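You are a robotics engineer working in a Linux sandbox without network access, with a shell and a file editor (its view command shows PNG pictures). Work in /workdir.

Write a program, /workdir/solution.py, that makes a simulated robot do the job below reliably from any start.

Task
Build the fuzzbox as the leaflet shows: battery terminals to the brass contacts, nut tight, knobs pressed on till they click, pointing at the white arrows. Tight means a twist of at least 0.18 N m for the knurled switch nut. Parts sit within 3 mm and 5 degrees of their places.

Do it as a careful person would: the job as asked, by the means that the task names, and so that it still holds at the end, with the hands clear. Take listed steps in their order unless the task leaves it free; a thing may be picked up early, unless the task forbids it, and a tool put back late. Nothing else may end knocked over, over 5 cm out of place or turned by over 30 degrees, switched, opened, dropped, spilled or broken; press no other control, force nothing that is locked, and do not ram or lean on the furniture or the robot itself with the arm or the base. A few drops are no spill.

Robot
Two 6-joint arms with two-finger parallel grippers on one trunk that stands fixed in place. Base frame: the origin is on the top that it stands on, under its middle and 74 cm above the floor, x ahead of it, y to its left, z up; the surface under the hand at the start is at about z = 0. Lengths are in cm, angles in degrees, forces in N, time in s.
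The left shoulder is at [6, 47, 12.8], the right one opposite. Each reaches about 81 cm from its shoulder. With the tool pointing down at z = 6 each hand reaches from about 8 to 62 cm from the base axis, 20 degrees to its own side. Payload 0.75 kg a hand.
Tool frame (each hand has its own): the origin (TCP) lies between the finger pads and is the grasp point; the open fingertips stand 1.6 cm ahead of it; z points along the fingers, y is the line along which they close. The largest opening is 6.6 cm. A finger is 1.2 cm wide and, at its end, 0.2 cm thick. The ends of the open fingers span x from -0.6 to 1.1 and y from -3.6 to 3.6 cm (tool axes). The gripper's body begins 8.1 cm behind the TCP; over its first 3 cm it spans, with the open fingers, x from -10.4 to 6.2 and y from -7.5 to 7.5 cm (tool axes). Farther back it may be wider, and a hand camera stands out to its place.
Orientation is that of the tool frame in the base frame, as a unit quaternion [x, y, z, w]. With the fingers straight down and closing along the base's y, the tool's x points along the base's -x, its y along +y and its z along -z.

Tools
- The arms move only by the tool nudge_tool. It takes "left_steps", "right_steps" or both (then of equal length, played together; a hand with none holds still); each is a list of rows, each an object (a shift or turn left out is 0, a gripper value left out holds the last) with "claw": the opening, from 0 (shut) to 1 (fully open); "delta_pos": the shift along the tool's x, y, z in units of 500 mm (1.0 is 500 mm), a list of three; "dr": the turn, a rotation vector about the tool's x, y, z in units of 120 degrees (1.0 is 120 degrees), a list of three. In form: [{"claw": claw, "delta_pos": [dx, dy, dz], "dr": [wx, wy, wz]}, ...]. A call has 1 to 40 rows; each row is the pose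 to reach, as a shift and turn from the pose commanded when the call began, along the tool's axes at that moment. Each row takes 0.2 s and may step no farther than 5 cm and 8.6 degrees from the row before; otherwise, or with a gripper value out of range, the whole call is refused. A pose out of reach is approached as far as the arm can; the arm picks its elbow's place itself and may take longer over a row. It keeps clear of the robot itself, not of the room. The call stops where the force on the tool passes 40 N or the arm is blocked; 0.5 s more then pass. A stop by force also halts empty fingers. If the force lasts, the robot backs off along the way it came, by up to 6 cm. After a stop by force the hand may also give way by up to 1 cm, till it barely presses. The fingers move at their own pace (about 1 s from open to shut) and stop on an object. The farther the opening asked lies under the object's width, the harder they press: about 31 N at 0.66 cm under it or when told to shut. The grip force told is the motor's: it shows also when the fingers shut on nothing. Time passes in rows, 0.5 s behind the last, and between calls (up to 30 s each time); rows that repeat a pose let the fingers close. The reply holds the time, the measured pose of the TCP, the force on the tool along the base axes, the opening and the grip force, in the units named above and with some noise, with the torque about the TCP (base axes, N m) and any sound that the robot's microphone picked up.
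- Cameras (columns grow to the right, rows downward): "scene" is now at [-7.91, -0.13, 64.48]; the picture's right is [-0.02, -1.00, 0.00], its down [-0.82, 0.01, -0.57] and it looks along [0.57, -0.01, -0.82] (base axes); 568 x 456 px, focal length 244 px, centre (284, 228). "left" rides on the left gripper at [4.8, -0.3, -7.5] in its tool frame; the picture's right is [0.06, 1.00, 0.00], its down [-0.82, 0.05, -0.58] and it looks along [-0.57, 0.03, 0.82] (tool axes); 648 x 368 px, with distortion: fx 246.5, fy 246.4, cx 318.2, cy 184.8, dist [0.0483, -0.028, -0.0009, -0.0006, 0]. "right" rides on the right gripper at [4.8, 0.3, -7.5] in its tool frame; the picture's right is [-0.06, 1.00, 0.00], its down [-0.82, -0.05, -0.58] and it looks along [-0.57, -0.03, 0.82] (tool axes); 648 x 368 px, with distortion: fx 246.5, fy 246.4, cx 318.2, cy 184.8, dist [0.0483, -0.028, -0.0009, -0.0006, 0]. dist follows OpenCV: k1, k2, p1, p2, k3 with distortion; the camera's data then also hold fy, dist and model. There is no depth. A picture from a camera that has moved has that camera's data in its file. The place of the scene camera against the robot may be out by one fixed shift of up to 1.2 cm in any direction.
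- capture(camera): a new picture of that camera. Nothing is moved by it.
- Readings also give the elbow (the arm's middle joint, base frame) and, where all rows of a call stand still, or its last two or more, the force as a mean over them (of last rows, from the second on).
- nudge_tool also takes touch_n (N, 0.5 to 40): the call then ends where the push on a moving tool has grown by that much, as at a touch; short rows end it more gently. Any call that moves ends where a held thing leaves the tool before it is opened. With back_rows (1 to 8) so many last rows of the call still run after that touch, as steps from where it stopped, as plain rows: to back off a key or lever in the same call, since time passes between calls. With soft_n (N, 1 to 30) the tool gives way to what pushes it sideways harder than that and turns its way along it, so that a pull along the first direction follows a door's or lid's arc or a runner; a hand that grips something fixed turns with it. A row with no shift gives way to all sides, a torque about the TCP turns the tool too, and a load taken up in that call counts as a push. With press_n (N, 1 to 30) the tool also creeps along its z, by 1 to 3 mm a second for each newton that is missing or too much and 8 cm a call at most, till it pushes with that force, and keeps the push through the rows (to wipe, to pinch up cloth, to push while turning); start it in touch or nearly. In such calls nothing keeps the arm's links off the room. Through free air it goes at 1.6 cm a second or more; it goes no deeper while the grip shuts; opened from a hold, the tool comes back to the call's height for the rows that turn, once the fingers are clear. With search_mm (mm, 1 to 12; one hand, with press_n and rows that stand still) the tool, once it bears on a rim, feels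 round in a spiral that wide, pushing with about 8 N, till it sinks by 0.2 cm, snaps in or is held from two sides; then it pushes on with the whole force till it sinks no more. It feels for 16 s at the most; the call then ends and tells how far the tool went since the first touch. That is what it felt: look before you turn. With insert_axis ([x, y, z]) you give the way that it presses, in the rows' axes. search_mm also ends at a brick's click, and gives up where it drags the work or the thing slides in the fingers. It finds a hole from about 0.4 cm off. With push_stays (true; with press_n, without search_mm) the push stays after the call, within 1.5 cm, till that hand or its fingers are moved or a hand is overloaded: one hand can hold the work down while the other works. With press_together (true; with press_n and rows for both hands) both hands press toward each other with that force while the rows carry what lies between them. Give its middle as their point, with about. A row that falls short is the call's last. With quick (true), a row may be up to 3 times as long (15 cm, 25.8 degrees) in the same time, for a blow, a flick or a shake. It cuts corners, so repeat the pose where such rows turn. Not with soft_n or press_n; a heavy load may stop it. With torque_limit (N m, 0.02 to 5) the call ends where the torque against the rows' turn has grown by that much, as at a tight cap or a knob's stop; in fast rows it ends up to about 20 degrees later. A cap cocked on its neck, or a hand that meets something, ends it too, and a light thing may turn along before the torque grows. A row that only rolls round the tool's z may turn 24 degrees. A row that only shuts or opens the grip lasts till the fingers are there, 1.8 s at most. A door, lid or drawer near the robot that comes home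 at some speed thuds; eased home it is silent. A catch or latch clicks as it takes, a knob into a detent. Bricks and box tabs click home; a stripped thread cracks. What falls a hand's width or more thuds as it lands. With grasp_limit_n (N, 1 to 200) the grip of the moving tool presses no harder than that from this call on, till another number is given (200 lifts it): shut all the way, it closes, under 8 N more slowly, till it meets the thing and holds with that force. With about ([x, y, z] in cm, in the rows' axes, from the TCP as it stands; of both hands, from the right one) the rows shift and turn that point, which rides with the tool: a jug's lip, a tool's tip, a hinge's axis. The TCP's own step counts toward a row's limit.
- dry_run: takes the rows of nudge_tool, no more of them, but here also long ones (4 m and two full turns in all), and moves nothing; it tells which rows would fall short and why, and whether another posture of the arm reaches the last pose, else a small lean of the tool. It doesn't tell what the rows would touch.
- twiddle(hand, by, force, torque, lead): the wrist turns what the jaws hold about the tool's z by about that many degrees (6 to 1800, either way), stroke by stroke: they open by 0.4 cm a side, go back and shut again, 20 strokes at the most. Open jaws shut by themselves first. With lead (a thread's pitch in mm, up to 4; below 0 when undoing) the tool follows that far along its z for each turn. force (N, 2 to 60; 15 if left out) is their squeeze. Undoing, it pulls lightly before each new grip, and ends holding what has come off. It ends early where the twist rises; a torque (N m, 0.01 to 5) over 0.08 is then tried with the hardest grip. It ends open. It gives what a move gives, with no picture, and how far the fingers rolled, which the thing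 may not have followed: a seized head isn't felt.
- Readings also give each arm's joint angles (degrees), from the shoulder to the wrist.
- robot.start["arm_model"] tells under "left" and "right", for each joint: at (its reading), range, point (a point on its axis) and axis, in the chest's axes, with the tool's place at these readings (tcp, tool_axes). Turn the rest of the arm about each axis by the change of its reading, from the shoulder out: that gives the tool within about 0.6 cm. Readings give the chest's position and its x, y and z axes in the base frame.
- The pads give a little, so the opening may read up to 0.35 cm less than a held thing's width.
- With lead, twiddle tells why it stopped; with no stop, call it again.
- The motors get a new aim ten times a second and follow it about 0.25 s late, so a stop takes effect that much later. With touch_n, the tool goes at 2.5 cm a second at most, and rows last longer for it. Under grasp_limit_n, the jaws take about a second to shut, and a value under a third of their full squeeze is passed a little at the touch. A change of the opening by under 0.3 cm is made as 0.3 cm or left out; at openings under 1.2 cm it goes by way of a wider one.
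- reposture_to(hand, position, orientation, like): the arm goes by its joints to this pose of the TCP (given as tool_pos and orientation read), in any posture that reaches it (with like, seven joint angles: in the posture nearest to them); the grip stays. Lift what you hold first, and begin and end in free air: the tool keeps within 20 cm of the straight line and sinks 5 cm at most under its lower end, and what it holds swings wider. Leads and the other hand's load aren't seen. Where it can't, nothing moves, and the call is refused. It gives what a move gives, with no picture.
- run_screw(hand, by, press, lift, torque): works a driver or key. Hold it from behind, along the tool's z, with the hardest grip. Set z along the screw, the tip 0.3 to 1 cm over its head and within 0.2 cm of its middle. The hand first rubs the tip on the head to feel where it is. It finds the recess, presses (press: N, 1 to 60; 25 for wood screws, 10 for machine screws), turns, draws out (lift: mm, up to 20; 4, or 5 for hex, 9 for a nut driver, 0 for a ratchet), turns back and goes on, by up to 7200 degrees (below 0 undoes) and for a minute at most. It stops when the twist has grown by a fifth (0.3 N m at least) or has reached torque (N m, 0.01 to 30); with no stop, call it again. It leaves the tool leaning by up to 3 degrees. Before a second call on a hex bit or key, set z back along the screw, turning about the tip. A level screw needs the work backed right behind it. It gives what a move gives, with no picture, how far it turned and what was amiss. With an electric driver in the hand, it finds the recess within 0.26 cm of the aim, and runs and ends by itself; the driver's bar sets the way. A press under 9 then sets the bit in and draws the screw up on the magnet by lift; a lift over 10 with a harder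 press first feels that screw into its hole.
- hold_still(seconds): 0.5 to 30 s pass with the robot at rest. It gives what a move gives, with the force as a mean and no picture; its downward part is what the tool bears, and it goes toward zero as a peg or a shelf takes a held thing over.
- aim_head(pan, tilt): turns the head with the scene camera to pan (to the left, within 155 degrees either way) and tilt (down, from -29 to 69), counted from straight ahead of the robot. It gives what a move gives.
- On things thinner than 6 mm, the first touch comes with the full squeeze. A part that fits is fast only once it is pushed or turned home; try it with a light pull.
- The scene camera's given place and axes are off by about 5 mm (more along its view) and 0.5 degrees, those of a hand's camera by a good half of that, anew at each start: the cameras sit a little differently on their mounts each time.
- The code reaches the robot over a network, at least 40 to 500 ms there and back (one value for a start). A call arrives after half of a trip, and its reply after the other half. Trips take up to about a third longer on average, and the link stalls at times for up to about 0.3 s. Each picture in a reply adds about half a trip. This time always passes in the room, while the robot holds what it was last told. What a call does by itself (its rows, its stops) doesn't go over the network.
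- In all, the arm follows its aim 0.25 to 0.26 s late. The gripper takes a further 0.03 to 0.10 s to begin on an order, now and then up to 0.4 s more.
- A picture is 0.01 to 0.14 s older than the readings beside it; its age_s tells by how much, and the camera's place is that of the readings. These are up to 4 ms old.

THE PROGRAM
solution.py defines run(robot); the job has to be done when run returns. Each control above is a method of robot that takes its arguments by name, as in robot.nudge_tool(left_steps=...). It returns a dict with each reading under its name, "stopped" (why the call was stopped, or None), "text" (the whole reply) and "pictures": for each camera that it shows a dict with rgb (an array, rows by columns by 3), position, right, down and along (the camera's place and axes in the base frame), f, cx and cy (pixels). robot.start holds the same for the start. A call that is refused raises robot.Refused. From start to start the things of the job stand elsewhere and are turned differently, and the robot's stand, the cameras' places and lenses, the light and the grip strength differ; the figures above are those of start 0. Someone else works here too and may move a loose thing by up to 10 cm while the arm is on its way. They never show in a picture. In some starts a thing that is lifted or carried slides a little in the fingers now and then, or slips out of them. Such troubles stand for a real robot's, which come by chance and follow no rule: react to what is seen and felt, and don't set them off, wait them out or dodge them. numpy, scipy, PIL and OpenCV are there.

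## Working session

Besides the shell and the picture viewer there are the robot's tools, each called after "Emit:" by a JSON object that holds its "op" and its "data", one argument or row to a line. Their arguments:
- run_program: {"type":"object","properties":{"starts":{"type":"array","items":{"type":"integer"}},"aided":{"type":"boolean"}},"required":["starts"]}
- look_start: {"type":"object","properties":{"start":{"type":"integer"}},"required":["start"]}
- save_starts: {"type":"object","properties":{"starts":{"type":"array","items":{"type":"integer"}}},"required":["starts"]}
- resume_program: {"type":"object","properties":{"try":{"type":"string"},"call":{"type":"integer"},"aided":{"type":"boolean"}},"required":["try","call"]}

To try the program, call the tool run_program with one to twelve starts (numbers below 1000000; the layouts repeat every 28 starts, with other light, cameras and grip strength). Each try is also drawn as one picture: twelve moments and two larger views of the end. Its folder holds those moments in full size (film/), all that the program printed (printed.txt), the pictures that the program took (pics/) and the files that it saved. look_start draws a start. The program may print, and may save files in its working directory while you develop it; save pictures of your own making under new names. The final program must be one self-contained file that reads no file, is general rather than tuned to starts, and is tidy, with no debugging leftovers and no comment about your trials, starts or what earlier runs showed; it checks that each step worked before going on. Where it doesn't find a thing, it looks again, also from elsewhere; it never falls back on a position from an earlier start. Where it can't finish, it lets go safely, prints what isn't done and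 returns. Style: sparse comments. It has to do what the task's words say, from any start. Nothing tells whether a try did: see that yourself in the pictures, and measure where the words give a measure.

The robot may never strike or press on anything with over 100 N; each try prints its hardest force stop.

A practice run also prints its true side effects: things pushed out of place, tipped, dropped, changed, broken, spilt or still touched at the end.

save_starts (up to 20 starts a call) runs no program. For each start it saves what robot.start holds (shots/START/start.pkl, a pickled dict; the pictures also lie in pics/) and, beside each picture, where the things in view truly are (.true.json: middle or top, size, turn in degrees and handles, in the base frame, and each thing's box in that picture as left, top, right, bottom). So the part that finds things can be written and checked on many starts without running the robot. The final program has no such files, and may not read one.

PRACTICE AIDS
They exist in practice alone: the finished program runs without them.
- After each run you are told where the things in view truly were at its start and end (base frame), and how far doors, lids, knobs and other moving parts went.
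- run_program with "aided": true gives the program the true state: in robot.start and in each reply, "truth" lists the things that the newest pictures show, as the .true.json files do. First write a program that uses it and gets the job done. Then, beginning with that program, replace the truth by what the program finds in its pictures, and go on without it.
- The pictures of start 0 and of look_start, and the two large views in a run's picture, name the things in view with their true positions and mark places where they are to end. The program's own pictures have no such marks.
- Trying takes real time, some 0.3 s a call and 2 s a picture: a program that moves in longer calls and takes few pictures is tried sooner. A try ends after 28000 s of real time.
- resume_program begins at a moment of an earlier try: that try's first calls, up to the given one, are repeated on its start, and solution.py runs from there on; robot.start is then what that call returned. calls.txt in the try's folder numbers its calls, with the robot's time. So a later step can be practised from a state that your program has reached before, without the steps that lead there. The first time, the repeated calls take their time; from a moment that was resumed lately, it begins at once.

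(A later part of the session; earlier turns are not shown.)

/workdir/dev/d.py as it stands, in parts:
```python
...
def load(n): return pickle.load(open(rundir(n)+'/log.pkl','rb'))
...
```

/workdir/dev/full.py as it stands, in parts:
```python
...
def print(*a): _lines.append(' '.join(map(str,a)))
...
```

```bash
cd /workdir && cat src/5_arm.py src/4_belief.py
```

```text
# ---------------------------------------------------------------- arms

class Arm:
    """One arm: its kinematics, the errors of its readings, and moves that allow for its friction."""

    JOINTS = [0, 1, 3, 4, 5, 6]
    PLAY = np.array([.07, .1, .1, .15, .15, .15])
    # How far a joint stays behind its aim: by sag and by friction, each plus a part per cm of gravity's lever
    SAG, SAG_RATE = np.array([0, .1, -1.1, 0, .07, 0]), np.array([0, .027, -.024, .04, .02, 0])
    RUB, RUB_RATE = np.array([.2, .15, .4, .25, .32, .32]), np.array([0, -.018, -.005, 0, 0, 0])
    LEAST_REVERSAL = np.array([.04, .2, .1, .1, .1, .15])
    SOFTNESS = np.array([1, 1, .45, 2, 2, 2])

    def __init__(self, robot, side, belief):
        self.robot, self.side, self.belief = robot, side, belief
        start = robot.start
        spec, chest = start["arm_model"][side], np.array(start["chest position"])
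        self.q0, self.limits = (np.array(spec[key])[self.JOINTS] for key in ("at", "range"))
        self.pivots, self.axes = np.array(spec["point"])[self.JOINTS] + chest, unit(np.array(spec["axis"])[self.JOINTS])
        self.tool0 = pose(spec["tcp"] + chest, Rotation.from_matrix(np.transpose(spec["tool_axes"])).as_matrix())
        self.sense = -np.sign(self.axes[0, 2])
        self.mount = inv(self.read_pose(start)) @ camera_pose(start["pictures"][side])
        self.offsets = belief.add(spread(1.5, 2, 2, 2, 2, 2))
        self.flex = belief.add(spread(0, .015, .015, .02, .02, 0))
        self.play = belief.add(spread(*self.PLAY))
        into_camera = adjoint(self.mount)
        self.mount_error = belief.add(into_camera @ spread(.22, .22, .27, .3, .3, .3) @ into_camera.T)
        self.q, self.way, self.trim = self.q0, np.ones(6), np.zeros((2, 6))
        self.sent, self.adrift, self.clicked, self.twin = self.read_pose(start), True, False, None
        self.read(start)

    def read_pose(self, reply):
        return pose(reply[self.side + "_tool_pos"], Rotation.from_quat(reply[self.side + "_orientation"]).as_matrix())

    def read(self, reply):
        self.opening, self.force = reply[self.side + "_gripper_width"], np.array(reply[self.side + "_ft_force"])
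        self.twist = reply[self.side + "_wrist_torque"][2]
        self.listen(reply)
        self.stands_at(self.solve(self.read_pose(reply), np.array(reply[self.side + "_joint angles"])[self.JOINTS]))

    def listen(self, reply):
        self.clicked |= any(sound in str(reply.get("heard")) for sound in ("snap", "click"))

    def stands_at(self, q):
        travel = abs(q - self.q)
        self.belief.fade(self.play, np.exp(-travel / 25 - travel.max() / 100 - .3 * np.tanh(travel)), self.PLAY)
        self.q = q

    def forward(self, q):
        """The tool's pose, and its shift and turn per degree of each joint."""
        T, axes, pivots = np.eye(4), [], []
        for axis, pivot, R in zip(self.axes, self.pivots, rot(self.axes * (q - self.q0)[:, None])):
            axes.append(T[:3, :3] @ axis)
            pivots.append(apply(T, pivot))
            T = T @ pose(pivot - R @ pivot, R)
        T = T @ self.tool0
        return T, np.vstack([np.cross(axes, T[:3, 3] - pivots).T * RAD, np.transpose(axes)])

    def solve(self, T, q):
        for _ in range(25):
            now, J = self.forward(q)
            miss = np.r_[T[:3, 3] - now[:3, 3], rotvec(T[:3, :3] @ now[:3, :3].T)]
            step = np.linalg.solve(J.T @ J + 1e-5 * np.eye(6), J.T @ miss)
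            q = q + step / max(1, abs(step).max() / 20)
            if abs(step).max() < 1e-3:
                break
        return q

    def levers(self, q):
        return self.forward(q)[1][2] / RAD

    def error(self, q):
        """True minus read joint angles."""
        x = self.belief.x
        return x[self.offsets] + x[self.play] + x[self.flex] * (self.levers(q) + [0, 45, 30, 0, 0, 0])

    def frame(self):
        T, J = self.forward(self.q + self.error(self.q))
        J = np.vstack([T[:3, :3].T @ J[:3], T[:3, :3].T @ J[3:]])
        slope = np.zeros((6, Belief.SIZE))
        slope[:, self.offsets] = slope[:, self.play] = J
        slope[:, self.flex] = J * (self.levers(self.q) + [0, 45, 30, 0, 0, 0])
        return Frame(T, slope)

    @property
    def T(self):
        return self.frame().T

    def camera(self):
        return self.frame() @ self.belief.frame(self.mount, self.mount_error)

    def look(self):
        reply = self.robot.capture(camera=self.side)
        self.listen(reply)
        view = View(reply["pictures"][self.side])
        view.T, view.arm = self.camera().T, self
        view.hide_fingers(self.T, self.opening)
        return view

    def joints_for(self, T, q):
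        """The reading at which the tool truly stands at T, or None if that is out of easy reach."""
        true = self.solve(T, q + self.error(q))
        q = true - self.error(true - self.error(q))
        easy = (q > self.limits[:, 0] + 4).all() and (q < self.limits[:, 1] - 4).all() and q[2] > 8 and q[4] > 8
        return q if easy and norm(self.forward(true)[0][:3, 3] - T[:3, 3]) < .01 else None

    def outward(self, point):
        away = point[:2] - self.pivots[0, :2]
        return np.arctan2(away[1], away[0]) / RAD

    def wrist_roll(self, T):
        return wrap(heading(T) - 180 - self.outward(T[:3, 3]))

    def posture(self, T):
        """Like joints_for, from scratch: elbow up and the wrist not wound."""
        guess = [-self.sense * self.outward(T[:3, 3]), 10, 90, 0, 80, self.sense * self.wrist_roll(T)]
        return self.joints_for(T, np.array(guess))

    def reaches(self, T, bend=20):
        """Whether the tool can stand at T with the elbow still bent by so much."""
        q = self.posture(T)
        return q is not None and (q + self.error(q))[2] > bend

    def leaned(self, T, bend=20):
        """T, with the fingers leaned from or toward the shoulder as far as the reach calls for."""
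        sideways = rot([0, 0, self.outward(T[:3, 3])])[:, 1]
        for lean in sorted(range(-40, 41, 4), key=abs):
            hand = pose(T[:3, 3], rot(lean * sideways) @ T[:3, :3])
            if self.reaches(hand, bend):
                return hand
        raise Trouble(f"the {self.side} arm can't reach {np.round(T[:3, 3])}")

    def lag(self, q, way):
        levers = self.levers(q)
        return (self.SAG + self.SAG_RATE * levers + way * (self.RUB + self.RUB_RATE * levers)
                + np.where(way > 0, *self.trim))

    def path(self, stops, pace):
        """Joint readings along straight lines through the stops; the wrist rolls the way that is open."""
        T, q, path = self.T, self.q, []
        for stop in stops:
            stop = self.leaned(stop, 10)
            roll = self.wrist_roll(stop) + self.outward(stop[:3, 3]) - self.wrist_roll(T) - self.outward(T[:3, 3])
            rest = rotvec(stop[:3, :3] @ (rot([0, 0, roll]) @ T[:3, :3]).T)
            shift, first, end = stop[:3, 3] - T[:3, 3], q, self.posture(stop)
            count = int(max(norm(shift) / 2.5, (abs(roll) + norm(rest)) / 6.5) / pace) + 1
            for s in np.arange(1, count + 1) / count:
                ahead = self.joints_for(pose(T[:3, 3] + s * shift, rot(s * rest) @ rot([0, 0, s * roll]) @ T[:3, :3]), q)
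                if ahead is None:
                    ahead = first + s * (end - first)
                path += list(np.linspace(q, ahead, int(abs(ahead - q)[:3].max() / (8 * pace)) + 2)[1:])
                q = ahead
            T = stop
        return path

    def spare_shoulder(self, q, least):
        """Keeps the shoulder from rising, as its friction is the worst; a slight lean of the hand makes up for it."""
        J, others = self.forward(q)[1] * np.array([30, 30, 30, 1, 1, 1])[:, None], [0, 2, 3, 4, 5]
        more = np.clip(least - q[1], 0, 1.2)
        return q + more * np.insert(np.linalg.lstsq(J[:, others], -J[:, 1], rcond=None)[0], 1, 1)

    def move(self, *stops, pace=1., opening=None, sinking=False, touching=False, pushes=(0,)):
        """Goes through the stops, aiming each joint ahead by its friction and learning from what is left over.

        It ends with a row for each push: degrees by which the shoulder bears down, the other joints keeping the force upright.
        """
        at, way, aims, before = self.q, self.way.copy(), [], self.q
        for q in self.path(stops, pace):
            if sinking or touching:
                q = self.spare_shoulder(q, self.q[1] + .01)
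            turns_back = (q - at) * way < -self.LEAST_REVERSAL
            moves = turns_back | ((q - at) * way > 0)
            way = np.where(turns_back, -way, way)
            if touching or sinking and q[1] >= self.q[1]:
                way[1], moves[1] = 1, True
            at = np.where(moves, q, at)
            aims.append(at + self.lag(at, way) - way * self.LEAST_REVERSAL * ~moves)
        levers = self.levers(at)
        pressing = [aims[-1] + push * self.SOFTNESS * levers / levers[1] for push in pushes]
        stopped = self.send([self.forward(aim)[0] for aim in aims + pressing], opening)
        self.way = way
        if stopped:
            raise Trouble(stopped)
        if touching:
            return
        miss = aims[-1] - self.q - self.lag(self.q, way)
        if self.adrift or abs(miss).max() > 4:
            return self.resync()
        telling = ((self.q - before) * way > .08) | (miss * way > 0)
        self.trim += telling * np.clip(miss, -.6, .6) * np.where([way > 0, way < 0], .35, .2)

    def reach(self, T, across=.15, along=.2, tries=3):
        """Comes down to T and mends what is left over."""
        for _ in range(tries):
            miss = T[:3, 3] - self.T[:3, 3]
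            if norm(miss[:2]) < across and abs(miss[2]) < along and norm(gap(T, self.T)[3:]) < 1.5:
                break
            if miss[2] > along or norm(gap(T, self.T)[3:5]) > 1.2:
                self.move(raised(T, .6))
            self.move(T, sinking=True)

    def pulse(self, T, push):
        """Presses at T and eases off within one call, as a click is only heard during a call; False at the force limit."""
        try:
            self.move(T, touching=True, pushes=push * np.array([.4, .7, 1, 1, 1, 1, .5, 0]))
        except Trouble as trouble:
            if "force" not in str(trouble):
                raise
            return False
        return True

    def settled(self):
        """The aim that puts every joint in the middle of its friction, where it stays put best."""
        return self.forward(self.q + (self.lag(self.q, 1) + self.lag(self.q, -1)) / 2)[0]

    def resync(self):
        """Gives the arm, which must be free to move, a known aim again."""
        aim = self.settled()
        with suppress(self.robot.Refused):
            self.read(self.robot.reposture_to(hand=self.side, position=list(aim[:3, 3]),
                                              orientation=list(Rotation.from_matrix(aim[:3, :3]).as_quat()),
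                                              like=list(np.insert(self.q, 2, 0))))
            self.sent, self.adrift = aim, False

    def grip(self, opening):
        self.send([self.settled()] * (3 if opening else 6), opening)

    def roll(self, angle, step=20, **options):
        """Turns the wrist alone, clockwise from above; tells whether it was stopped."""
        turns = np.linspace(0, angle, int(np.ceil(abs(angle) / step)) + 1)[1:]
        self.way[5] = -self.sense * np.sign(angle)
        return self.command([np.r_[np.zeros(5), turn] for turn in turns], **options)

    def send(self, poses, opening=None):
        """Commands the poses in turn, in rows short enough for the robot; tells why it stopped, if it did."""
        rows, last = [], self.sent
        for T in poses:
            step = gap(last, T)
            count = int(max(norm(step[:3]) / 4.8, norm(step[3:]) / 8.3)) + 1
            rows += [bump(last, step * (i + 1) / count) for i in range(count)]
            last = T
        for batch in np.array_split(rows, (len(rows) + 19) // 20):
            stopped = self.command([gap(self.sent, T) for T in batch], opening)
            if stopped:
                return stopped

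    def command(self, steps, opening=None, **options):
        rows = [{"delta_pos": list(step[:3] / 50), "dr": list(step[3:] / 120)} for step in steps]
        if opening is not None:
            rows[0]["claw"] = float(np.clip(opening / FULLY_OPEN, 0, 1))
        reply = self.robot.nudge_tool(**{self.side + "_steps": rows}, **options)
        self.read(reply)
        self.sent = bump(self.sent, steps[-1])
        if reply["stopped"]:
            self.twin.read(reply)
            for arm in (self, self.twin):
                arm.sent, arm.adrift = arm.read_pose(reply), True
        return reply["stopped"]
# ---------------------------------------------------------------- estimation

FULLY_OPEN = 6.6
PAD = np.array([.33, 0, 1.2])


class Frame:
    """A pose with its derivative by the filter's state."""

    def __init__(self, T, slope):
        self.T, self.slope = T, slope

    def __matmul__(self, other):
        return Frame(self.T @ other.T, adjoint(other.T) @ self.slope + other.slope)

    def inverse(self):
        T = inv(self.T)
        return Frame(T, -adjoint(T) @ self.slope)


class Belief:
    SIZE = 120
    MODEL_ERROR = spread(.015, .015, .03, .15, .15, .1)

    def __init__(self):
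        self.x, self.P, self.used = np.zeros(self.SIZE), np.zeros((self.SIZE, self.SIZE)), 0

    def add(self, covariance):
        slot = slice(self.used, self.used + 6)
        self.used += 6
        self.reset(slot, covariance)
        return slot

    def reset(self, slot, covariance):
        self.x[slot], self.P[slot], self.P[:, slot] = 0, 0, 0
        self.P[slot, slot] = covariance

    def fade(self, slot, keep, sigmas):
        self.x[slot] *= keep
        self.P[slot] *= keep[:, None]
        self.P[:, slot] *= keep
        self.P[slot, slot] += np.diag((1 - keep ** 2) * sigmas ** 2)

    def frame(self, T, slot):
        return Frame(bump(T, self.x[slot]), np.eye(self.SIZE)[slot])

    def covariance(self, frame):
        return frame.slope @ self.P @ frame.slope.T + spread(.004, .004, .004, .03, .03, .03)

    def update(self, frame, step, info):
        """Takes in a fit that moved a frame by step, with the information that its picture gave."""
        S = self.covariance(frame)
        soften = np.linalg.inv(np.eye(6) + info @ self.MODEL_ERROR)
        pull, info = soften @ (info @ step + np.linalg.solve(S, step)), soften @ info
        cross = self.P @ frame.slope.T
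        gain = cross @ np.linalg.inv(np.eye(6) + info @ S)
        self.x += gain @ pull
        self.P -= gain @ info @ cross.T
        self.P = (self.P + self.P.T) / 2


class Hold:
    """A way to grip a part, by a frame with y along the closing line and z toward the hand."""

    def __init__(self, width, point, yaw=0, roll=0, leans=(0, 8, -8, 15, -15, 22, -22)):
        self.width, self.point, self.leans = width, np.array(point, float), leans
        self.T = flat(*point, yaw) @ pose(R=rot([roll, 0, 0]))
        self.least = max(width - .6, width / 3)
        self.opening, self.wide = np.clip([width + 1.3, width + 4.2], 2, FULLY_OPEN)

    def grasp(self, yaw, lean):
        return self.T @ hand_down((0, 0, 0), yaw, lean) @ pose(-PAD)


class Part:
    """A thing whose pose is kept against its parent: the room, a hand or the base."""

    def __init__(self, belief, name, model, size, seat, entry=0., slack=0., holds=(), spare_holds=()):
        """seat: its place on the base; entry, slack: how far above that it can catch; spare holds serve to turn it over."""
        self.belief, self.name, self.model, self.size = belief, name, model, np.array(size, float)
        self.seat, self.entry, self.slack, self.holds, self.spare_holds = seat, entry, slack, holds, spare_holds
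        self.round, self.long = size[0] == size[1], size[0] > 10
        self.hold, self.origin, self.mounted, self.upset = None, None, False, False
        self.slot, self.parent, self.local = belief.add(np.zeros((6, 6))), None, None

    def lose(self):
        self.parent = self.local = None

    def put(self, local, covariance, parent=None):
        self.parent, self.local = parent, local
        self.belief.reset(self.slot, covariance)

    def loosen(self, covariance):
        self.belief.P[self.slot, self.slot] += covariance

    def turn(self, angle):
        self.belief.x[self.slot][5] += angle

    def frame(self):
        own = self.belief.frame(self.local, self.slot)
        return own if self.parent is None else self.parent.frame() @ own

    @property
    def T(self):
        return self.frame().T

    @property
    def relative(self):
        return bump(self.local, self.belief.x[self.slot])

    def corners(self, T=None):
        x, y, z = self.size / [2, 2, 1]
        return apply(self.T if T is None else T, oblong(-x, x, -y, y, 0) + oblong(-x, x, -y, y, z))

    def vertices(self, T=None):
        return apply(self.T if T is None else T, np.vstack([ring for solid in self.model for ring in (solid.low, solid.high)]))

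    def room(self, points):
        """How near the points come to its solids."""
        local = apply(inv(self.T), points)
        return min((local @ solid.normals.T - solid.offsets).max(1).min() for solid in self.model)

    def distance(self, points):
        local = apply(inv(self.T), points) - [0, 0, self.size[2] / 2]
        if self.round:
            local[:, 0], local[:, 1] = norm(local[:, :2]), 0
        outside = abs(local) - self.size / 2
        return norm(np.maximum(outside, 0)) + np.minimum(outside.max(1), 0)
```

```bash
cd /workdir && cat src/3b_plan.py; cat dev/full.py; cat dev/drop.py; cat dev/sum.sh
```

```text
class Plan:
    """A view laid out as seen from above, in which things are told apart by colour and size."""

    CELL, CORNER, SHAPE = .2, np.array([2., -46.]), (300, 480)
    GRID = CORNER + CELL * np.moveaxis(np.indices(SHAPE), 0, -1)

    def __init__(self, view, level):
        seen = apply(inv(view.T), np.dstack([self.GRID, np.full(self.SHAPE, level)]))
        uv = view.pixels(seen)
        self.eye, self.level = view.T[:3, 3], level
        self.shown = view.shows(uv) & (seen[..., 2] > .5 * norm(seen))
        tones = tone(cv2.GaussianBlur(sample(view.image, uv), (0, 0), .6))
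        bluish = self.shown & (tones[..., 1] < -.2) & (tones[..., 2] < .2) & (tones[..., 0] > 3.8)
        if bluish.sum() > 500:
            tones += TONE[PAINT["mat"]] - np.median(tones[bluish], 0)
        self.light, self.warm, self.green = np.moveaxis(tones, -1, 0)
        matted = self.shown & (abs(self.warm - TONE[PAINT["mat"], 1]) < .24) & (abs(self.green - .05) < .14)
        self.mat = np.zeros(self.SHAPE, np.uint8)
        pieces = [piece for piece in self.pieces(matted, 5) if len(piece) > 1000]
        if pieces:
            fill_hull(self.mat, np.vstack(pieces)[:, ::-1])
        around = cv2.medianBlur(np.clip(40 * self.light, 0, 255).astype(np.uint8), 41) / 40
        self.light = self.light - around
        self.dark = (self.light < -.4) & (self.warm > -.45)
        self.odd = (cv2.erode(self.mat, np.ones((5, 5), np.uint8)) > 0) & (~matted | self.dark)

    @staticmethod
    def pieces(mask, least_width=2, join=1):
        mask = cv2.morphologyEx(mask.astype(np.uint8), cv2.MORPH_CLOSE, np.ones((join, join), np.uint8))
        count, labels = cv2.connectedComponents(cv2.morphologyEx(mask, cv2.MORPH_OPEN, np.ones((least_width,) * 2)))
        return [np.argwhere(labels == i) for i in range(1, count)]

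    def patches(self, name):
        coloured = {"cover": (self.warm > .9) & (self.green < .27),
                    "battery": (self.warm > .4) & (self.green > .28),
                    "circuit board": (self.warm < .3) & (self.green > .35)}
        if name in coloured:
            return self.pieces(coloured[name] & self.shown, 3, 7)
        taken = np.zeros(self.SHAPE, np.uint8)
        for other in coloured:
            for cells in self.patches(other):
                if len(cells) > 100:
                    fill_hull(taken, cells[:, ::-1])
        mask = self.odd | self.dark & (name == "knob")
        return self.pieces(mask & self.shown & (cv2.dilate(taken, np.ones((7, 7), np.uint8)) == 0), 4, 5)

    def spots(self, name, far_edge=np.inf, leeway=1.3):
        """Middle and long direction of each patch that may be the named thing, likeliest first."""
        area, spots = {"base": 100, "cover": 110, "circuit board": 45, "battery": 10, "nut": 8, "knob": 4}[name], []
        for cells in self.patches(name):
            xy = self.CORNER + self.CELL * cells
            middle, (width, length), angle = cv2.minAreaRect(xy.astype(np.float32))
            misfit = abs(np.log(len(cells) * self.CELL ** 2 / area))
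            if name in ("nut", "knob"):
                at = tuple(cells.T)
                misfit += max(0, abs(np.log((length + .2) / (width + .2))) - .4) + .6 * (1 - self.mat[at].mean())
                misfit += 2 * (np.median(self.warm[at]) > .3)
                misfit += .8 * ((np.percentile(self.light[at], 20) < -.27) != (name == "knob"))
            if misfit < leeway and middle[0] < far_edge:
                spots.append((misfit, np.array(middle), angle + 90 * (length > width)))
        return [spot[1:] for spot in sorted(spots, key=lambda spot: spot[0])]

    def far_edge(self):
        return self.CORNER[0] + self.CELL * np.flatnonzero(self.mat.sum(1) > 50).max(initial=0)

    def cells(self, xy):
        return np.clip(np.round((xy - self.CORNER) / self.CELL).astype(int), 0, np.subtract(self.SHAPE, 1))

    def free_places(self, part):
        """Level poses on the mat, each with the room that a part would have round it there."""
        own = np.zeros(self.SHAPE, np.uint8)
        fill_hull(own, self.cells(self.shadow(part.corners()))[:, ::-1])
        free = self.mat * (~self.odd | (cv2.dilate(own, np.ones((9, 9), np.uint8)) > 0))
        room = self.CELL * cv2.distanceTransform(free, cv2.DIST_L2, 3)
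        spine = np.outer(np.linspace(-.5, .5, 5), (part.size[0], 0, 0))
        places = [flat(*xy, yaw=yaw) for xy in self.CORNER + 10 * self.CELL * np.argwhere(room[::10, ::10] > 3)
                  for yaw in range(0, 360, 30)]
        return [(T, room[tuple(self.cells(apply(T, spine)[:, :2]).T)].min() - part.size[1] / 2) for T in places]

    def shadow(self, points):
        return (self.eye + (points - self.eye) * (self.eye[2] - self.level) / (self.eye[2] - points[:, 2:]))[:, :2]


# ---------------------------------------------------------------- fallen parts

def skin(model, count=700):
    """Patches spread evenly over a model's painted surface: their places, their areas as outward vectors, their paints."""
    hulls = {solid: ConvexHull(np.vstack([solid.low, solid.high])) for solid in model if solid.paint != PAINT["any"]}
    corners, normals, paints = map(np.array, zip(*[(hull.points[face], plane[:3], solid.paint) for solid, hull in hulls.items()
                                                   for face, plane in zip(hull.simplices, hull.equations)]))
    areas = np.cumsum(norm(np.cross(corners[:, 1] - corners[:, 0], corners[:, 2] - corners[:, 0]))) / 2
    i = np.searchsorted(areas, (np.arange(count) + .5) / count * areas[-1])
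    shares = np.diff(np.sort(np.outer(np.arange(count), (.7549, .5698)) % 1), prepend=0, append=1)
    points, normals = (shares[..., None] * corners[i]).sum(1), normals[i]
    bare = np.all([((points + .002 * normals) @ solid.normals.T - solid.offsets).max(1) > 0 for solid in hulls], 0)
    return points[bare], normals[bare] * areas[-1] / count, paints[i][bare]


def paint_gains(view, others, ground):
    """For every other pixel: how much better each paint explains it than what is known to be there, and how far that is."""
    tones = view.tone[::2, ::2]
    uv = 2 * np.moveaxis(np.indices(tones.shape[:2])[::-1], 0, -1)
    depth, paint = (a.reshape(tones.shape[:2]) for a in cast(others, view.T[:3, 3], view.rays(uv)))
    matted = ground(view.on_level(uv, MAT_Z)[:, :2]).reshape(depth.shape) > 0
    paint = np.where(np.isfinite(depth), paint, np.where(matted, PAINT["mat"], PAINT["wood"]))
    seen = np.pad(view.free[::2, ::2][1:-1, 1:-1], 1)
    mat = tones[seen & (paint == PAINT["mat"])]
    if len(mat) > 3000:
        tones = tones + TONE[PAINT["mat"]] - np.median(mat, 0)
    match = 1 / (1 + ((tones - TONE[:, None, None]) ** 2 / TONE_VAR[:, None, None]) @ (.04, .1, .1))
    known = np.take_along_axis(match, paint[None], 0)
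    match[SHINY] = .7
    return (match - known) * seen, depth


def sightings(part, view, others, ground):
    """Places where a view shows a patch of about a part's colour and size, the plainest first."""
    gains = paint_gains(view, others, ground)[0][part.model[0].paint]
    points = np.dstack([Plan.GRID, ground(Plan.GRID) + part.size[2] / 2])
    plan = sample(np.maximum(gains, 0), view.project(points) / 2)[..., 0] * (norm(points - view.T[:3, 3]) < 42)
    middle, surround = (cv2.GaussianBlur(plan, (0, 0), k * part.size[1] / Plan.CELL) for k in (.3, .8))
    patch = middle - 1.5 * surround
    peaks = (patch > .1) & (patch == cv2.dilate(patch, np.ones((21, 21))))
    return Plan.GRID[peaks][np.argsort(-patch[peaks])]


def grounded(part, T, ground):
    return raised(T, ground - part.vertices(T)[:, 2].min())


class Fallen:
    """Finds how a part lies, flat, on a side or propped up: by its colours in several views, then by its edges."""

    FLIPS = [pose(R=rot(turn)) for turn in np.vstack([np.zeros(3), 180 * np.eye(3)])]
    LYING, PROPPED = np.array([1, 1, .01, .01, .01, 1]), np.ones(6)

    def __init__(self, part, views, others, near, ground):
        self.part, self.views, self.others, self.rng = part, views, others, np.random.default_rng(0)
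        self.to_origin, self.skin = flat(z=-part.size[2] / 2), skin(part.model)
        self.gains = [paint_gains(view, others, ground) for view in views]
        places = [flat(*xy, ground(xy), self.rng.uniform(0, 360)) for xy in self.rng.normal(near, 1 + part.size[0] / 5, (96, 2))]
        families = [([T @ flat(z=part.size[2] / 2) for T in places[:32]], self.LYING),
                    ([T @ pose((0, 0, part.size[1] / 2), rot([90, 0, 0])) for T in places[:32]], self.LYING),
                    ([T @ pose((0, 0, 1.5), Rotation.random(None, self.rng).as_matrix()) for T in places], self.PROPPED)]
        middles = [(self.evolve(np.array(seeds), freedom), freedom) for seeds, freedom in families]
        fits = [self.refine(middle @ flip, freedom) for middle, freedom in middles for flip in self.FLIPS]
        self.merit, self.likeness, self.T = max(fits, key=lambda fit: fit[0] + fit[1])

    def score(self, poses):
        (points, areas, paints), total = self.skin, 0
        mirrors_ground = np.isin(paints, SHINY) & (poses[:, 2, :3] @ unit(areas).T < .4)
        for view, (gains, depth) in zip(self.views, self.gains):
            T = (inv(view.T) @ poses).swapaxes(1, 2)
            seen = points @ T[:, :3, :3] + T[:, 3:, :3]
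            pixels = np.maximum(-(areas @ T[:, :3, :3] * seen).sum(2), 0) / seen[..., 2] ** 3 * view.focal.prod()
            u, v = np.moveaxis(np.clip(view.pixels(seen) / 2 + .5, 0, np.subtract(depth.shape[::-1], 1)).astype(int), -1, 0)
            total += (pixels * gains[paints, v, u] * (seen[..., 2] < depth[v, u] + .3) * ~mirrors_ground).sum(1) / 25
        return total

    def evolve(self, poses, freedom):
        """The pose of the part's middle that scores best after rounds of flips, spins and ever smaller random steps."""
        vertices = self.part.vertices(self.to_origin)
        for size in np.geomspace(1.5, .05, 30):
            spin = flat(yaw=self.rng.uniform(0, 360) * self.part.round)
            brood = poses[:, None] @ np.array([*self.FLIPS, spin, *[np.eye(4)] * 11])
            steps = size * freedom * self.rng.normal(size=(len(poses), 11, 6)) * self.rng.random((len(poses), 11, 1))
            brood[:, 5:, :3, :3] = rot(40 * steps[..., 3:].reshape(-1, 3)).reshape(-1, 11, 3, 3) @ brood[:, 5:, :3, :3]
            brood[:, 5:, :3, 3] += steps[..., :3]
            brood[..., 2, 3] = np.maximum(brood[..., 2, 3], -(brood[..., 2, :3] @ vertices.T).min(2))
            scores = self.score(brood.reshape(-1, 4, 4) @ self.to_origin).reshape(len(poses), -1)
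            fittest = np.argsort(-scores.max(1))[:max(8, len(poses) * 9 // 10)]
            poses = brood[fittest, scores[fittest].argmax(1)]
        return poses[0]

    def refine(self, middle, freedom):
        T, between_views = middle @ self.to_origin, spread(.05, .05, .05, .5, .5, .5)
        A = adjoint(pose(-middle[:3, 3]) @ T)
        covariance = A @ spread(*freedom * (.25, .25, .25, 5, 5, 5)) @ A.T
        for view in 2 * self.views:
            fit = Fit(view, self.part.model, T, covariance + between_views, self.others, [0])
            T, covariance = fit.T, np.linalg.inv(np.linalg.inv(covariance + between_views) + fit.info)
        merit = sum(Fit(view, self.part.model, T, between_views, self.others, [0]).merit for view in self.views)
        return merit, self.score(T[None])[0], T


import builtins as _bi, os as _os
_lines=[]
def print(*a): _lines.append(' '.join(map(str,a)))
def run(robot):
    robot=Rec(robot)
    try:
        j=restore(robot,RESUME) if RESUME else fresh(robot)
        if 'TABLE' in globals() and not RESUME: _pick_drop(robot,TABLE)
        try:
            for step in j.steps()[getattr(j,'done',0):]: j.attempt(*step[1:])
            print('DONE')
        except Trouble as t: print('GAVEUP',t)
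        j.clear_hands()
    except Exception:
        import traceback; print(traceback.format_exc())
    finally:
        robot.save(); open('dev.txt','w').write('\n'.join(_lines)+'\n')
        _bi.print('; '.join(l.replace('trouble: ','')[:30] for l in _lines if l.startswith(('trouble','Trace','TURN','DONE','GAVEUP','DROP')))[:330])
import zlib as _z
DROPS=[]
_command=Arm.command
def _cmd(self,steps,opening=None,**k):
    j=_J[-1]; part=j.held_by(self)
    if part is not None and DROPS and DROPS[0][0]==part.name and not k:
        name,frac=DROPS[0]; seat=(j.base.T@part.seat)[:3,3]; total=norm((part.origin[:3,3]-seat)[:2])
        ds=[norm(((bump(self.sent,s)@inv(self.settled())@part.T)[:3,3]-seat)[:2]) for s in steps]
        hit=[i for i,d in enumerate(ds) if d<frac*total+.5]
        if hit:
            DROPS.pop(0); i=hit[0]; steps=list(steps[:i+2])
            rows=[{"delta_pos":list(s[:3]/50),"dr":list(s[3:]/120)} for s in steps]; rows[max(0,i-1)]['claw']=min(1,(part.hold.width+.9)/6.6)
            rows+=[{k:v for k,v in rows[-1].items() if k!='claw'}]*2
            r=self.robot.nudge_tool(**{self.side+'_steps':rows}); self.sent=bump(self.sent,steps[-1]); self.read(r); print('DROP',name,frac,part.T[:3,3],r.get('heard'))
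            _command(self,[np.zeros(6)]*6,0); self.adrift=True
            return 'injected: the held thing left the tool'
    return _command(self,steps,opening,**k)
Arm.command=_cmd
def _pick_drop(robot,table):
    import os as _os
    s=int(_os.getcwd().split('start')[-1]) if 'start' in _os.getcwd() else _z.crc32(repr(key).encode())
    DROPS[:]=table[s%len(table)]; print('cwd',_os.getcwd(),'drops',DROPS)
#!/bin/bash
# sum.sh RUN [start]
for d in $(ls -d /workdir/runs/$(printf %03d $1)_start${2:-*} | sort -V); do f=$d/dev.txt; [ -f $f ] || f=$d/printed.txt; echo "== $(basename $d)"; 
awk '/^\[[0-9]+\]/{n=$1} /^trouble/{printf "%s %s; ",n,substr($0,10,45)} /^LOWER/{if($0~/False/){i=index($0,"off ["); split(substr($0,i+5),a," "); printf "%s %s-miss@%s; ",n,$2,a[3]}} /^CHECKPOINT/{printf "%s:%s ",$2,$4} /^turned|^nut height|^MISS knob/{printf "%s; ",$0} END{print ""}' $f; done
```

```bash
cd /workdir && grep -n -B8 -A3 "can't reach" runs/051_start18/dev.txt runs/051_start22/dev.txt | cut -c1-260; python3 - <<'E'
import pickle
s=pickle.load(open('/workdir/shots/0/start.pkl','rb'))
print(s['arm_model']['right']['range'], s['arm_model']['left']['range'])
E
cat dev/hooks.py | head -80
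```

```text
runs/051_start18/dev.txt-414-[335] R grip 0.0 -> 1.85 f [-2.6 -2.4 -0.2]  
runs/051_start18/dev.txt-415-[336] t=534.5 R  [ 37.78 -13.64   5.52] y104 err [ 0.17  0.01 -0.25] [0.1 0.1 0.2] f [ 0.3  0.7 -3.4] w 1.85   
runs/051_start18/dev.txt-416-  [337] right knob ok  n=44 sh=1.00 su=1.6 [ 0.06 -0.02 -0.15  1.9   1.56  0.37]
runs/051_start18/dev.txt-417-  hold knob pad at [-0.06  0.04  0.22] up [-0.04 -0.01 -1.  ]
runs/051_start18/dev.txt-418-[339] t=541.3 R  [22.1   2.4  10.54] y-124 err [0.09 0.08 0.3 ] [ 0.  -0.1 -0.2] f [-2.3 -8.5 -1.7] w 1.88 off [-0.08  0.1   3.33  0.11  0.02 -0.15]  
runs/051_start18/dev.txt-419-  [340] right knob ok  n=37 sh=1.00 su=4.1 [  0.     0.01  -0.09   1.93   2.14 -12.24]
runs/051_start18/dev.txt-420-  hold knob pad at [-0.13  0.06  0.3 ] up [-0.09 -0.03 -1.  ]
runs/051_start18/dev.txt-421-  [340] right cover ok  n=121 sh=0.77 su=0.5 [ 0.04 -0.02 -0.01 -0.   -0.06  0.13]
runs/051_start18/dev.txt:422:trouble: the right arm can't reach [22.  2. 11.]
runs/051_start18/dev.txt-423-[343] t=549.2 R  [ 37.74 -13.97   6.17] y120 err [-0.15  0.13 -0.02] [ 0.2 -0.4  0.1] f [0.8 0.6 1.2] w 1.88   
runs/051_start18/dev.txt-424-[344] t=550.3 Rs [ 37.74 -13.97   4.27] y120 err [ 0.1   0.13 -0.  ] [ 0.1 -0.3 -0. ] f [0.7 0.6 2.4] w 1.88   
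runs/051_start18/dev.txt-425-[345] t=551.4 Rt [ 37.74 -13.97   3.67] y120 err [0.06 0.05 0.02] [-0.2 -0.1 -0. ] f [0.9 1.9 2.1] w 1.88   
--
runs/051_start18/dev.txt-458-  [372] right knob ok  n=41 sh=1.00 su=2.2 [-0.06  0.04  0.02  2.8   4.14 -2.58]
runs/051_start18/dev.txt-459-  hold knob pad at [-0.23  0.14  0.21] up [-0.15 -0.04 -0.99]
runs/051_start18/dev.txt-460-  [372] right cover ok  n=114 sh=0.82 su=0.6 [-0.01 -0.01  0.01 -0.01  0.02 -0.06]
runs/051_start18/dev.txt-461-[373] t=590.3 Rt [22.2   2.47  7.52] y-119 err [-0.02 -0.05  0.06] [ 0.  -0.1 -0. ] f [ 0.5 -0.1  1.4] w 1.82 off [ 0.06  0.    0.08  2.6   3.48 -0.02]  
runs/051_start18/dev.txt-462-  [374] right knob ok  n=40 sh=0.98 su=0.6 [-0.01  0.02  0.03  0.3  -0.21  0.3 ]
runs/051_start18/dev.txt-463-  hold knob pad at [-0.21  0.11  0.18] up [-0.15 -0.05 -0.99]
runs/051_start18/dev.txt-464-  [374] right cover ok  n=108 sh=0.76 su=0.8 [ 0.04  0.   -0.02  0.02 -0.05  0.  ]
runs/051_start18/dev.txt-465-[374] t=0.0 Rt [22.2   2.47  7.52] y-117 err [-0.03 -0.03  0.08] [ 0.1 -0.1 -1.5] f [ 0.5 -0.1  1.4] w 1.82 off [ 0.01  0.03  0.12  2.93  3.28 -1.48]  
runs/051_start18/dev.txt:466:trouble: the right arm can't reach [22.  2.  8.]
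runs/051_start18/dev.txt-467-[376] R grip 3.3 -> 3.33 f [-0.4  0.4 -0.8]  
runs/051_start18/dev.txt-468-[377] t=595.0 R  [22.15  2.41 11.07] y-119 err [-0.06 -0.12  0.17] [ 0.2 -0.1  0. ] f [ 0.2 -0.5 -2.4] w 3.33   
runs/051_start18/dev.txt-469-[380] t=602.3 R  [ 27. -35.  20.] y30 err [ 0.05  0.05 -0.15] [-0.3  0.3  0.2] f [3.7 2.9 0.3] w 3.33   
--
runs/051_start22/dev.txt-375-[307] t=497.5 Rt [27.17  5.84  8.98] y-123 err [-0.05 -0.11 -1.1 ] [-1.   0.6  0. ] f [-2.3 -6.6 -2.9] w 1.85 off [ 0.16 -0.07  0.13 -0.5  -0.98  0.02]  
runs/051_start22/dev.txt-376-[308] t=498.8 Rt [27.17  5.84  8.48] y-123 err [-0.01 -0.01 -0.59] [-0.8  0.3  0. ] f [3.  5.8 2.1] w 1.85 off [ 0.04 -0.02  0.14 -0.21 -0.8   0.02]  
runs/051_start22/dev.txt-377-[309] t=500.0 Rt [27.17  5.84  8.3 ] y-123 err [-0.07 -0.09 -0.56] [-0.9  0.3  0. ] f [2.8 6.6 7.7] w 1.85 off [ 0.14 -0.08 -0.01 -0.25 -0.96  0.04]  
runs/051_start22/dev.txt-378-  [310] right knob ok  n=44 sh=0.98 su=2.0 [-0.05  0.05 -0.    2.96  3.61 -0.66]
runs/051_start22/dev.txt-379-  hold knob pad at [-0.22  0.16  0.49] up [-0.15 -0.05 -0.99]
runs/051_start22/dev.txt-380-  [310] right cover ok  n=115 sh=0.97 su=0.8 [-0.01 -0.02 -0.02 -0.02 -0.15  0.06]
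runs/051_start22/dev.txt-381-LOWER knob True off [ 0.1  -0.01 -0.    2.83  2.66 -2.97]
runs/051_start22/dev.txt-382-[310] t=0.0 Rt [27.11  5.78  7.76] y-120 err [-0.  0.  0.] [-0.  0. -3.] f [2.8 6.6 7.7] w 1.85 off [ 0.1  -0.01 -0.    2.83  2.66 -2.97]  
runs/051_start22/dev.txt:383:trouble: the right arm can't reach [27.  6.  8.]
runs/051_start22/dev.txt-384-[312] R grip 3.3 -> 3.33 f [-2.8 -6.6 -2.8]  
runs/051_start22/dev.txt-385-[313] t=504.5 R  [27.11  5.7  11.26] y-123 err [ 0.    0.1  -0.04] [ 3.5 -1.6  0.1] f [ 5.5 12.2  2.4] w 3.33   
runs/051_start22/dev.txt-386-[316] t=512.6 R  [ 27. -35.  20.] y30 err [-0.12 -0.11  0.13] [-0.1 -0.1  0. ] f [5.  2.4 1.3] w 3.33   
[[-175.0, 175.0], [-104.0, 70.0], [0.0, 0.0], [2.0, 178.0], [-175.0, 175.0], [-105.0, 126.0], [-175.0, 175.0]] [[-175.0, 175.0], [-104.0, 70.0], [0.0, 0.0], [2.0, 178.0], [-175.0, 175.0], [-105.0, 126.0], [-175.0, 175.0]]
np.set_printoptions(precision=2,suppress=True,linewidth=200)
def _debug(self, view, part, fit, good):
    rb=self.robot
    print(f"  [{rb.n}] {view.arm.side} {part.name} {'ok ' if good else 'BAD'} n={fit.count} sh={fit.share:.2f} su={fit.surprise:.1f} {gap(part.T,fit.T)}")
    uv=view.project(apply(fit.T,fit.edges.points)) if hasattr(fit,'edges') else np.zeros((0,2))
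    rb.note(kind='fit',part=part.name,idx=self.parts.index(part),side=view.arm.side,good=good,uv=uv.astype(np.float32),found=getattr(fit,'found',[]),rel=inv(view.T)@fit.T,prior=inv(view.T)@part.T,info=fit.info,q=view.arm.q,way=view.arm.way,cam=view.T,hand=view.arm.T,opening=view.arm.opening,parent=getattr(part.parent,'side',getattr(part.parent,'name',None)),base=self.base.T,count=fit.count,share=fit.share,surprise=fit.surprise,all=[None if p.local is None else p.T for p in self.parts])
_fit,_track=Bench.fit,Bench.track
def _fit2(s,*a): s._f=_fit(s,*a); return s._f
def _track2(s,view,part,least=20,share=.55):
    def f(*a):
        fit=_fit(s,*a); _debug(s,view,part,fit,fit.count>=least*(.6 if fit.share>.9 else 1) and fit.share>=share and fit.surprise<7); return fit
    s.fit=f
    try: return _track(s,view,part,least,share)
    finally: del s.fit
Bench.track=_track2
_attempt=Job.attempt
def _attempt2(s,step,*parts):
    def g(*a):
        try: return step(*a)
        except Exception as t:
            print('trouble:',t)
            if not isinstance(t,Trouble):
                import traceback; print(traceback.format_exc())
            raise
    _attempt(s,g,*parts); s.done=getattr(s,'done',0)+1
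    for p in parts or {3:[s.battery],7:[s.nut],11:s.knobs}.get(s.done,[]): print('MISS',p.name,s.offset(p))
    checkpoint(s,'- a bat home cir cov nut tight k0 k1 k2 end'.split()[s.done])
Job.attempt=_attempt2
_J=[]
_move=Arm.move
def _mv(self,*stops,**k):
    q0,way0=self.q,self.way
    try: return _move(self,*stops,**k)
    finally:
        r=self.robot.last
        e=self.T[:3,3]-stops[-1][:3,3]; a=rotvec(self.T[:3,:3]@stops[-1][:3,:3].T); h=_J[-1].held_by(self) if _J else None
        off=_J[-1].offset(h) if h else None
        print(f"[{self.robot.n}] t={r.get('clock',0):.1f} {self.side[0].upper()}{'t' if k.get('touching') else 's' if k.get('sinking') else ' '} {stops[-1][:3,3]} y{wrap(heading(stops[-1])-180):.0f} err {e} {a.round(1)} f {self.force} w {self.opening}",f"off {off}" if h and norm(off[:3])<4 else '',r.get('stopped') or '',r.get('heard') or '')
        self.robot.note(kind='move',side=self.side,q0=q0,q=self.q,way0=way0,way=self.way,aim=self.solve(self.sent,self.q),err=np.r_[e,a],clock=r.get('clock'),force=self.force,trim=self.trim.copy(),opts=k)
Arm.move=_mv
def _wrapm(cls,name,fmt):
    f=getattr(cls,name)
    def g(self,*a,**k):
        r=f(self,*a,**k); print(fmt(self,a,k,r)); return r
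    setattr(cls,name,g)
_wrapm(Arm,'grip',lambda s,a,k,r:f"[{s.robot.n}] {s.side[0].upper()} grip {a[0]:.1f} -> {s.opening} f {s.force} {s.robot.last.get('stopped') or ''} {s.robot.last.get('heard') or ''}")
_wrapm(Arm,'roll',lambda s,a,k,r:f"[{s.robot.n}] {s.side[0].upper()} roll {a[0]:.0f} -> {s.wrist_roll(s.T):.0f} tw {s.twist} w {s.opening} z {s.T[2,3]:.2f} f {s.force} {r or ''} {s.robot.last.get('heard') or ''}")
_wrapm(Arm,'resync',lambda s,a,k,r:f"[{s.robot.n}] {s.side[0].upper()} RESYNC {s.T[:3,3]}")
_wrapm(Job,'lower',lambda s,a,k,r:f"LOWER {a[0].name} {r} off {s.offset(a[0])}")
_wrapm(Job,'check_hold',lambda s,a,k,r:f"  hold {a[0].name} pad at {apply(inv(a[0].relative),PAD)-a[0].hold.point} up {a[0].relative[:3,2]}")
_wrapm(Job,'snug_up',lambda s,a,k,r:f"turned {s.turned:.0f} {r} {a[0].twist}")
_ex=Bench.examine
def _examine(s,part):
    s.robot.note(kind='examine0',part=part.name,idx=s.parts.index(part),rough=part.T,all=[None if p.local is None else p.T for p in s.parts])
    r=_ex(s,part); print('EXAMINE',part.name,r,part.T[:3,3],'yaw %.0f'%heading(part.T),'up',part.T[2,:3]); return r
Bench.examine=_examine
_lk=Arm.look
def _look(s):
    v=_lk(s); s.robot.note(kind='look',cam=v.T,hand=s.T,opening=s.opening); return v
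Arm.look=_look
_wrapm(Job,'plan_turn',lambda s,a,k,r:f"TURN {a[0].name[:3]} "+(f"{r[0].side[0]} w{r[1].width} {180-tilt(a[0].T@r[2]):.0f}>{180-tilt(r[3]@r[2]):.0f} t{tilt(a[0].T):.0f}>{tilt(r[3]):.0f} goal {r[3][:3,3]}" if r else 'none'))
```

```bash
cd /workdir && grep -n -B6 "pedal is not in sight" runs/051_start16/dev.txt | cut -c1-200; grep -n -B8 "sits badly" runs/051_start13/dev.txt | cut -c1-220; grep -h -A1 "battery ok" runs/051_start*/dev.txt | grep -i "MISS batt" | cut -c1-100; grep -h "MISS battery" runs/051_start*/dev.txt | awk 'NR%2==0'
```

```text
324-  [265] left knob ok  n=31 sh=0.84 su=0.1 [-0.   -0.   -0.01 -0.22  0.15  0.17]
325-  hold knob pad at [-0.18 -0.17  0.27] up [-0.04 -0.01 -1.  ]
326-  [265] left cover BAD n=21 sh=0.95 su=0.6 [ 0.03 -0.01  0.04  0.03 -0.05 -0.09]
327-  [265] left cover BAD n=22 sh=0.96 su=0.6 [ 0.03 -0.01  0.04  0.03 -0.05 -0.11]
328-  [265] left cover BAD n=23 sh=1.00 su=0.3 [ 0.03 -0.01  0.02  0.02 -0.02 -0.38]
329-  [265] left cover BAD n=23 sh=1.00 su=0.2 [ 0.03 -0.01  0.02  0.02 -0.02 -0.4 ]
330:trouble: the pedal is not in sight
--
359-  [293] left knob ok  n=33 sh=0.87 su=0.2 [-0.01 -0.01 -0.   -0.2   0.24  0.3 ]
360-  hold knob pad at [-0.12 -0.1   0.44] up [-0.02 -0.   -1.  ]
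361-  [293] left cover BAD n=28 sh=0.97 su=0.7 [ 0.03  0.03  0.04  0.05 -0.05 -0.04]
362-  [293] left cover BAD n=28 sh=0.97 su=0.7 [ 0.03  0.03  0.04  0.05 -0.05 -0.07]
363-  [293] left cover BAD n=28 sh=0.97 su=0.2 [ 0.04  0.04  0.    0.01 -0.01 -0.16]
364-  [293] left cover BAD n=28 sh=0.97 su=0.1 [ 0.04  0.04  0.    0.01 -0.   -0.16]
365:trouble: the pedal is not in sight
156-  [132] left cover ok  n=236 sh=0.97 su=1.7 [-0.03 -0.02 -0.01  0.5   0.08  0.08]
157-[133] L grip 0.0 -> 5.74 f [ 0.6 -1.3  0.2]  
158-[134] t=259.1 L  [28.77 26.71  6.37] y175 err [-0.01 -0.01 -0.2 ] [ 0.2  0.2 -0. ] f [-0.1 -0.4 -5.1] w 5.74   
159-  [135] left cover ok  n=197 sh=0.84 su=0.4 [-0.01  0.02  0.02  0.28  0.14 -0.1 ]
160-  hold cover pad at [-0.01 -0.01  0.03] up [-0.   -0.01 -1.  ]
161-[136] t=264.3 L  [29.44  5.75 11.4 ] y-90 err [-0.07  0.05 -0.17] [-0.1  0.5  0. ] f [-3.9  5.3 -1.7] w 5.74   
162-  [137] left cover ok  n=231 sh=0.98 su=5.7 [-0.03 -0.01 -0.71 -0.18  0.2  -0.02]
163-  [137] left cover ok  n=225 sh=0.96 su=0.3 [ 0.02  0.02 -0.07  0.15 -0.2  -0.05]
164:trouble: the cover sits badly in the hand
MISS battery [-0.08 -0.03  0.27 -0.23  0.26 -0.32]
MISS battery [ 0.05  0.    0.12  1.03 -1.74  0.66]
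MISS battery [-0.05 -0.02  0.24  0.18  0.07 -0.17]
MISS battery [0.06 0.01 0.16 0.19 0.07 0.39]
MISS battery [-0.07 -0.01  0.26 -0.19  0.39  0.27]
MISS battery [-0.04 -0.    0.23  0.17 -0.16  0.13]
MISS battery [-0.06 -0.01  0.23 -0.96 -0.54  0.23]
MISS battery [-0.05 -0.05  0.23 -0.11 -0.09 -0.2 ]
MISS battery [ 0.14  0.03  0.18 -1.09  0.01  0.38]
MISS battery [-0.06  0.03  0.27 -0.26  0.31  0.02]
MISS battery [-0.09  0.02  0.24  0.6  -0.11  0.41]
MISS battery [-0.05 -0.    0.21 -0.39 -0.16 -0.49]
MISS battery [-0.08 -0.03  0.27 -0.23  0.26 -0.32]
MISS battery [ 0.05  0.    0.12  1.03 -1.74  0.66]
MISS battery [-0.05 -0.02  0.24  0.18  0.07 -0.17]
MISS battery [0.06 0.01 0.16 0.19 0.07 0.39]
MISS battery [-0.07 -0.01  0.26 -0.19  0.39  0.27]
MISS battery [-0.04 -0.    0.23  0.17 -0.16  0.13]
MISS battery [-0.06 -0.01  0.23 -0.96 -0.54  0.23]
MISS battery [-0.05 -0.05  0.23 -0.11 -0.09 -0.2 ]
MISS battery [ 0.14  0.03  0.18 -1.09  0.01  0.38]
MISS battery [-0.06  0.03  0.27 -0.26  0.31  0.02]
MISS battery [-0.09  0.02  0.24  0.6  -0.11  0.41]
MISS battery [-0.05 -0.    0.21 -0.39 -0.16 -0.49]
```

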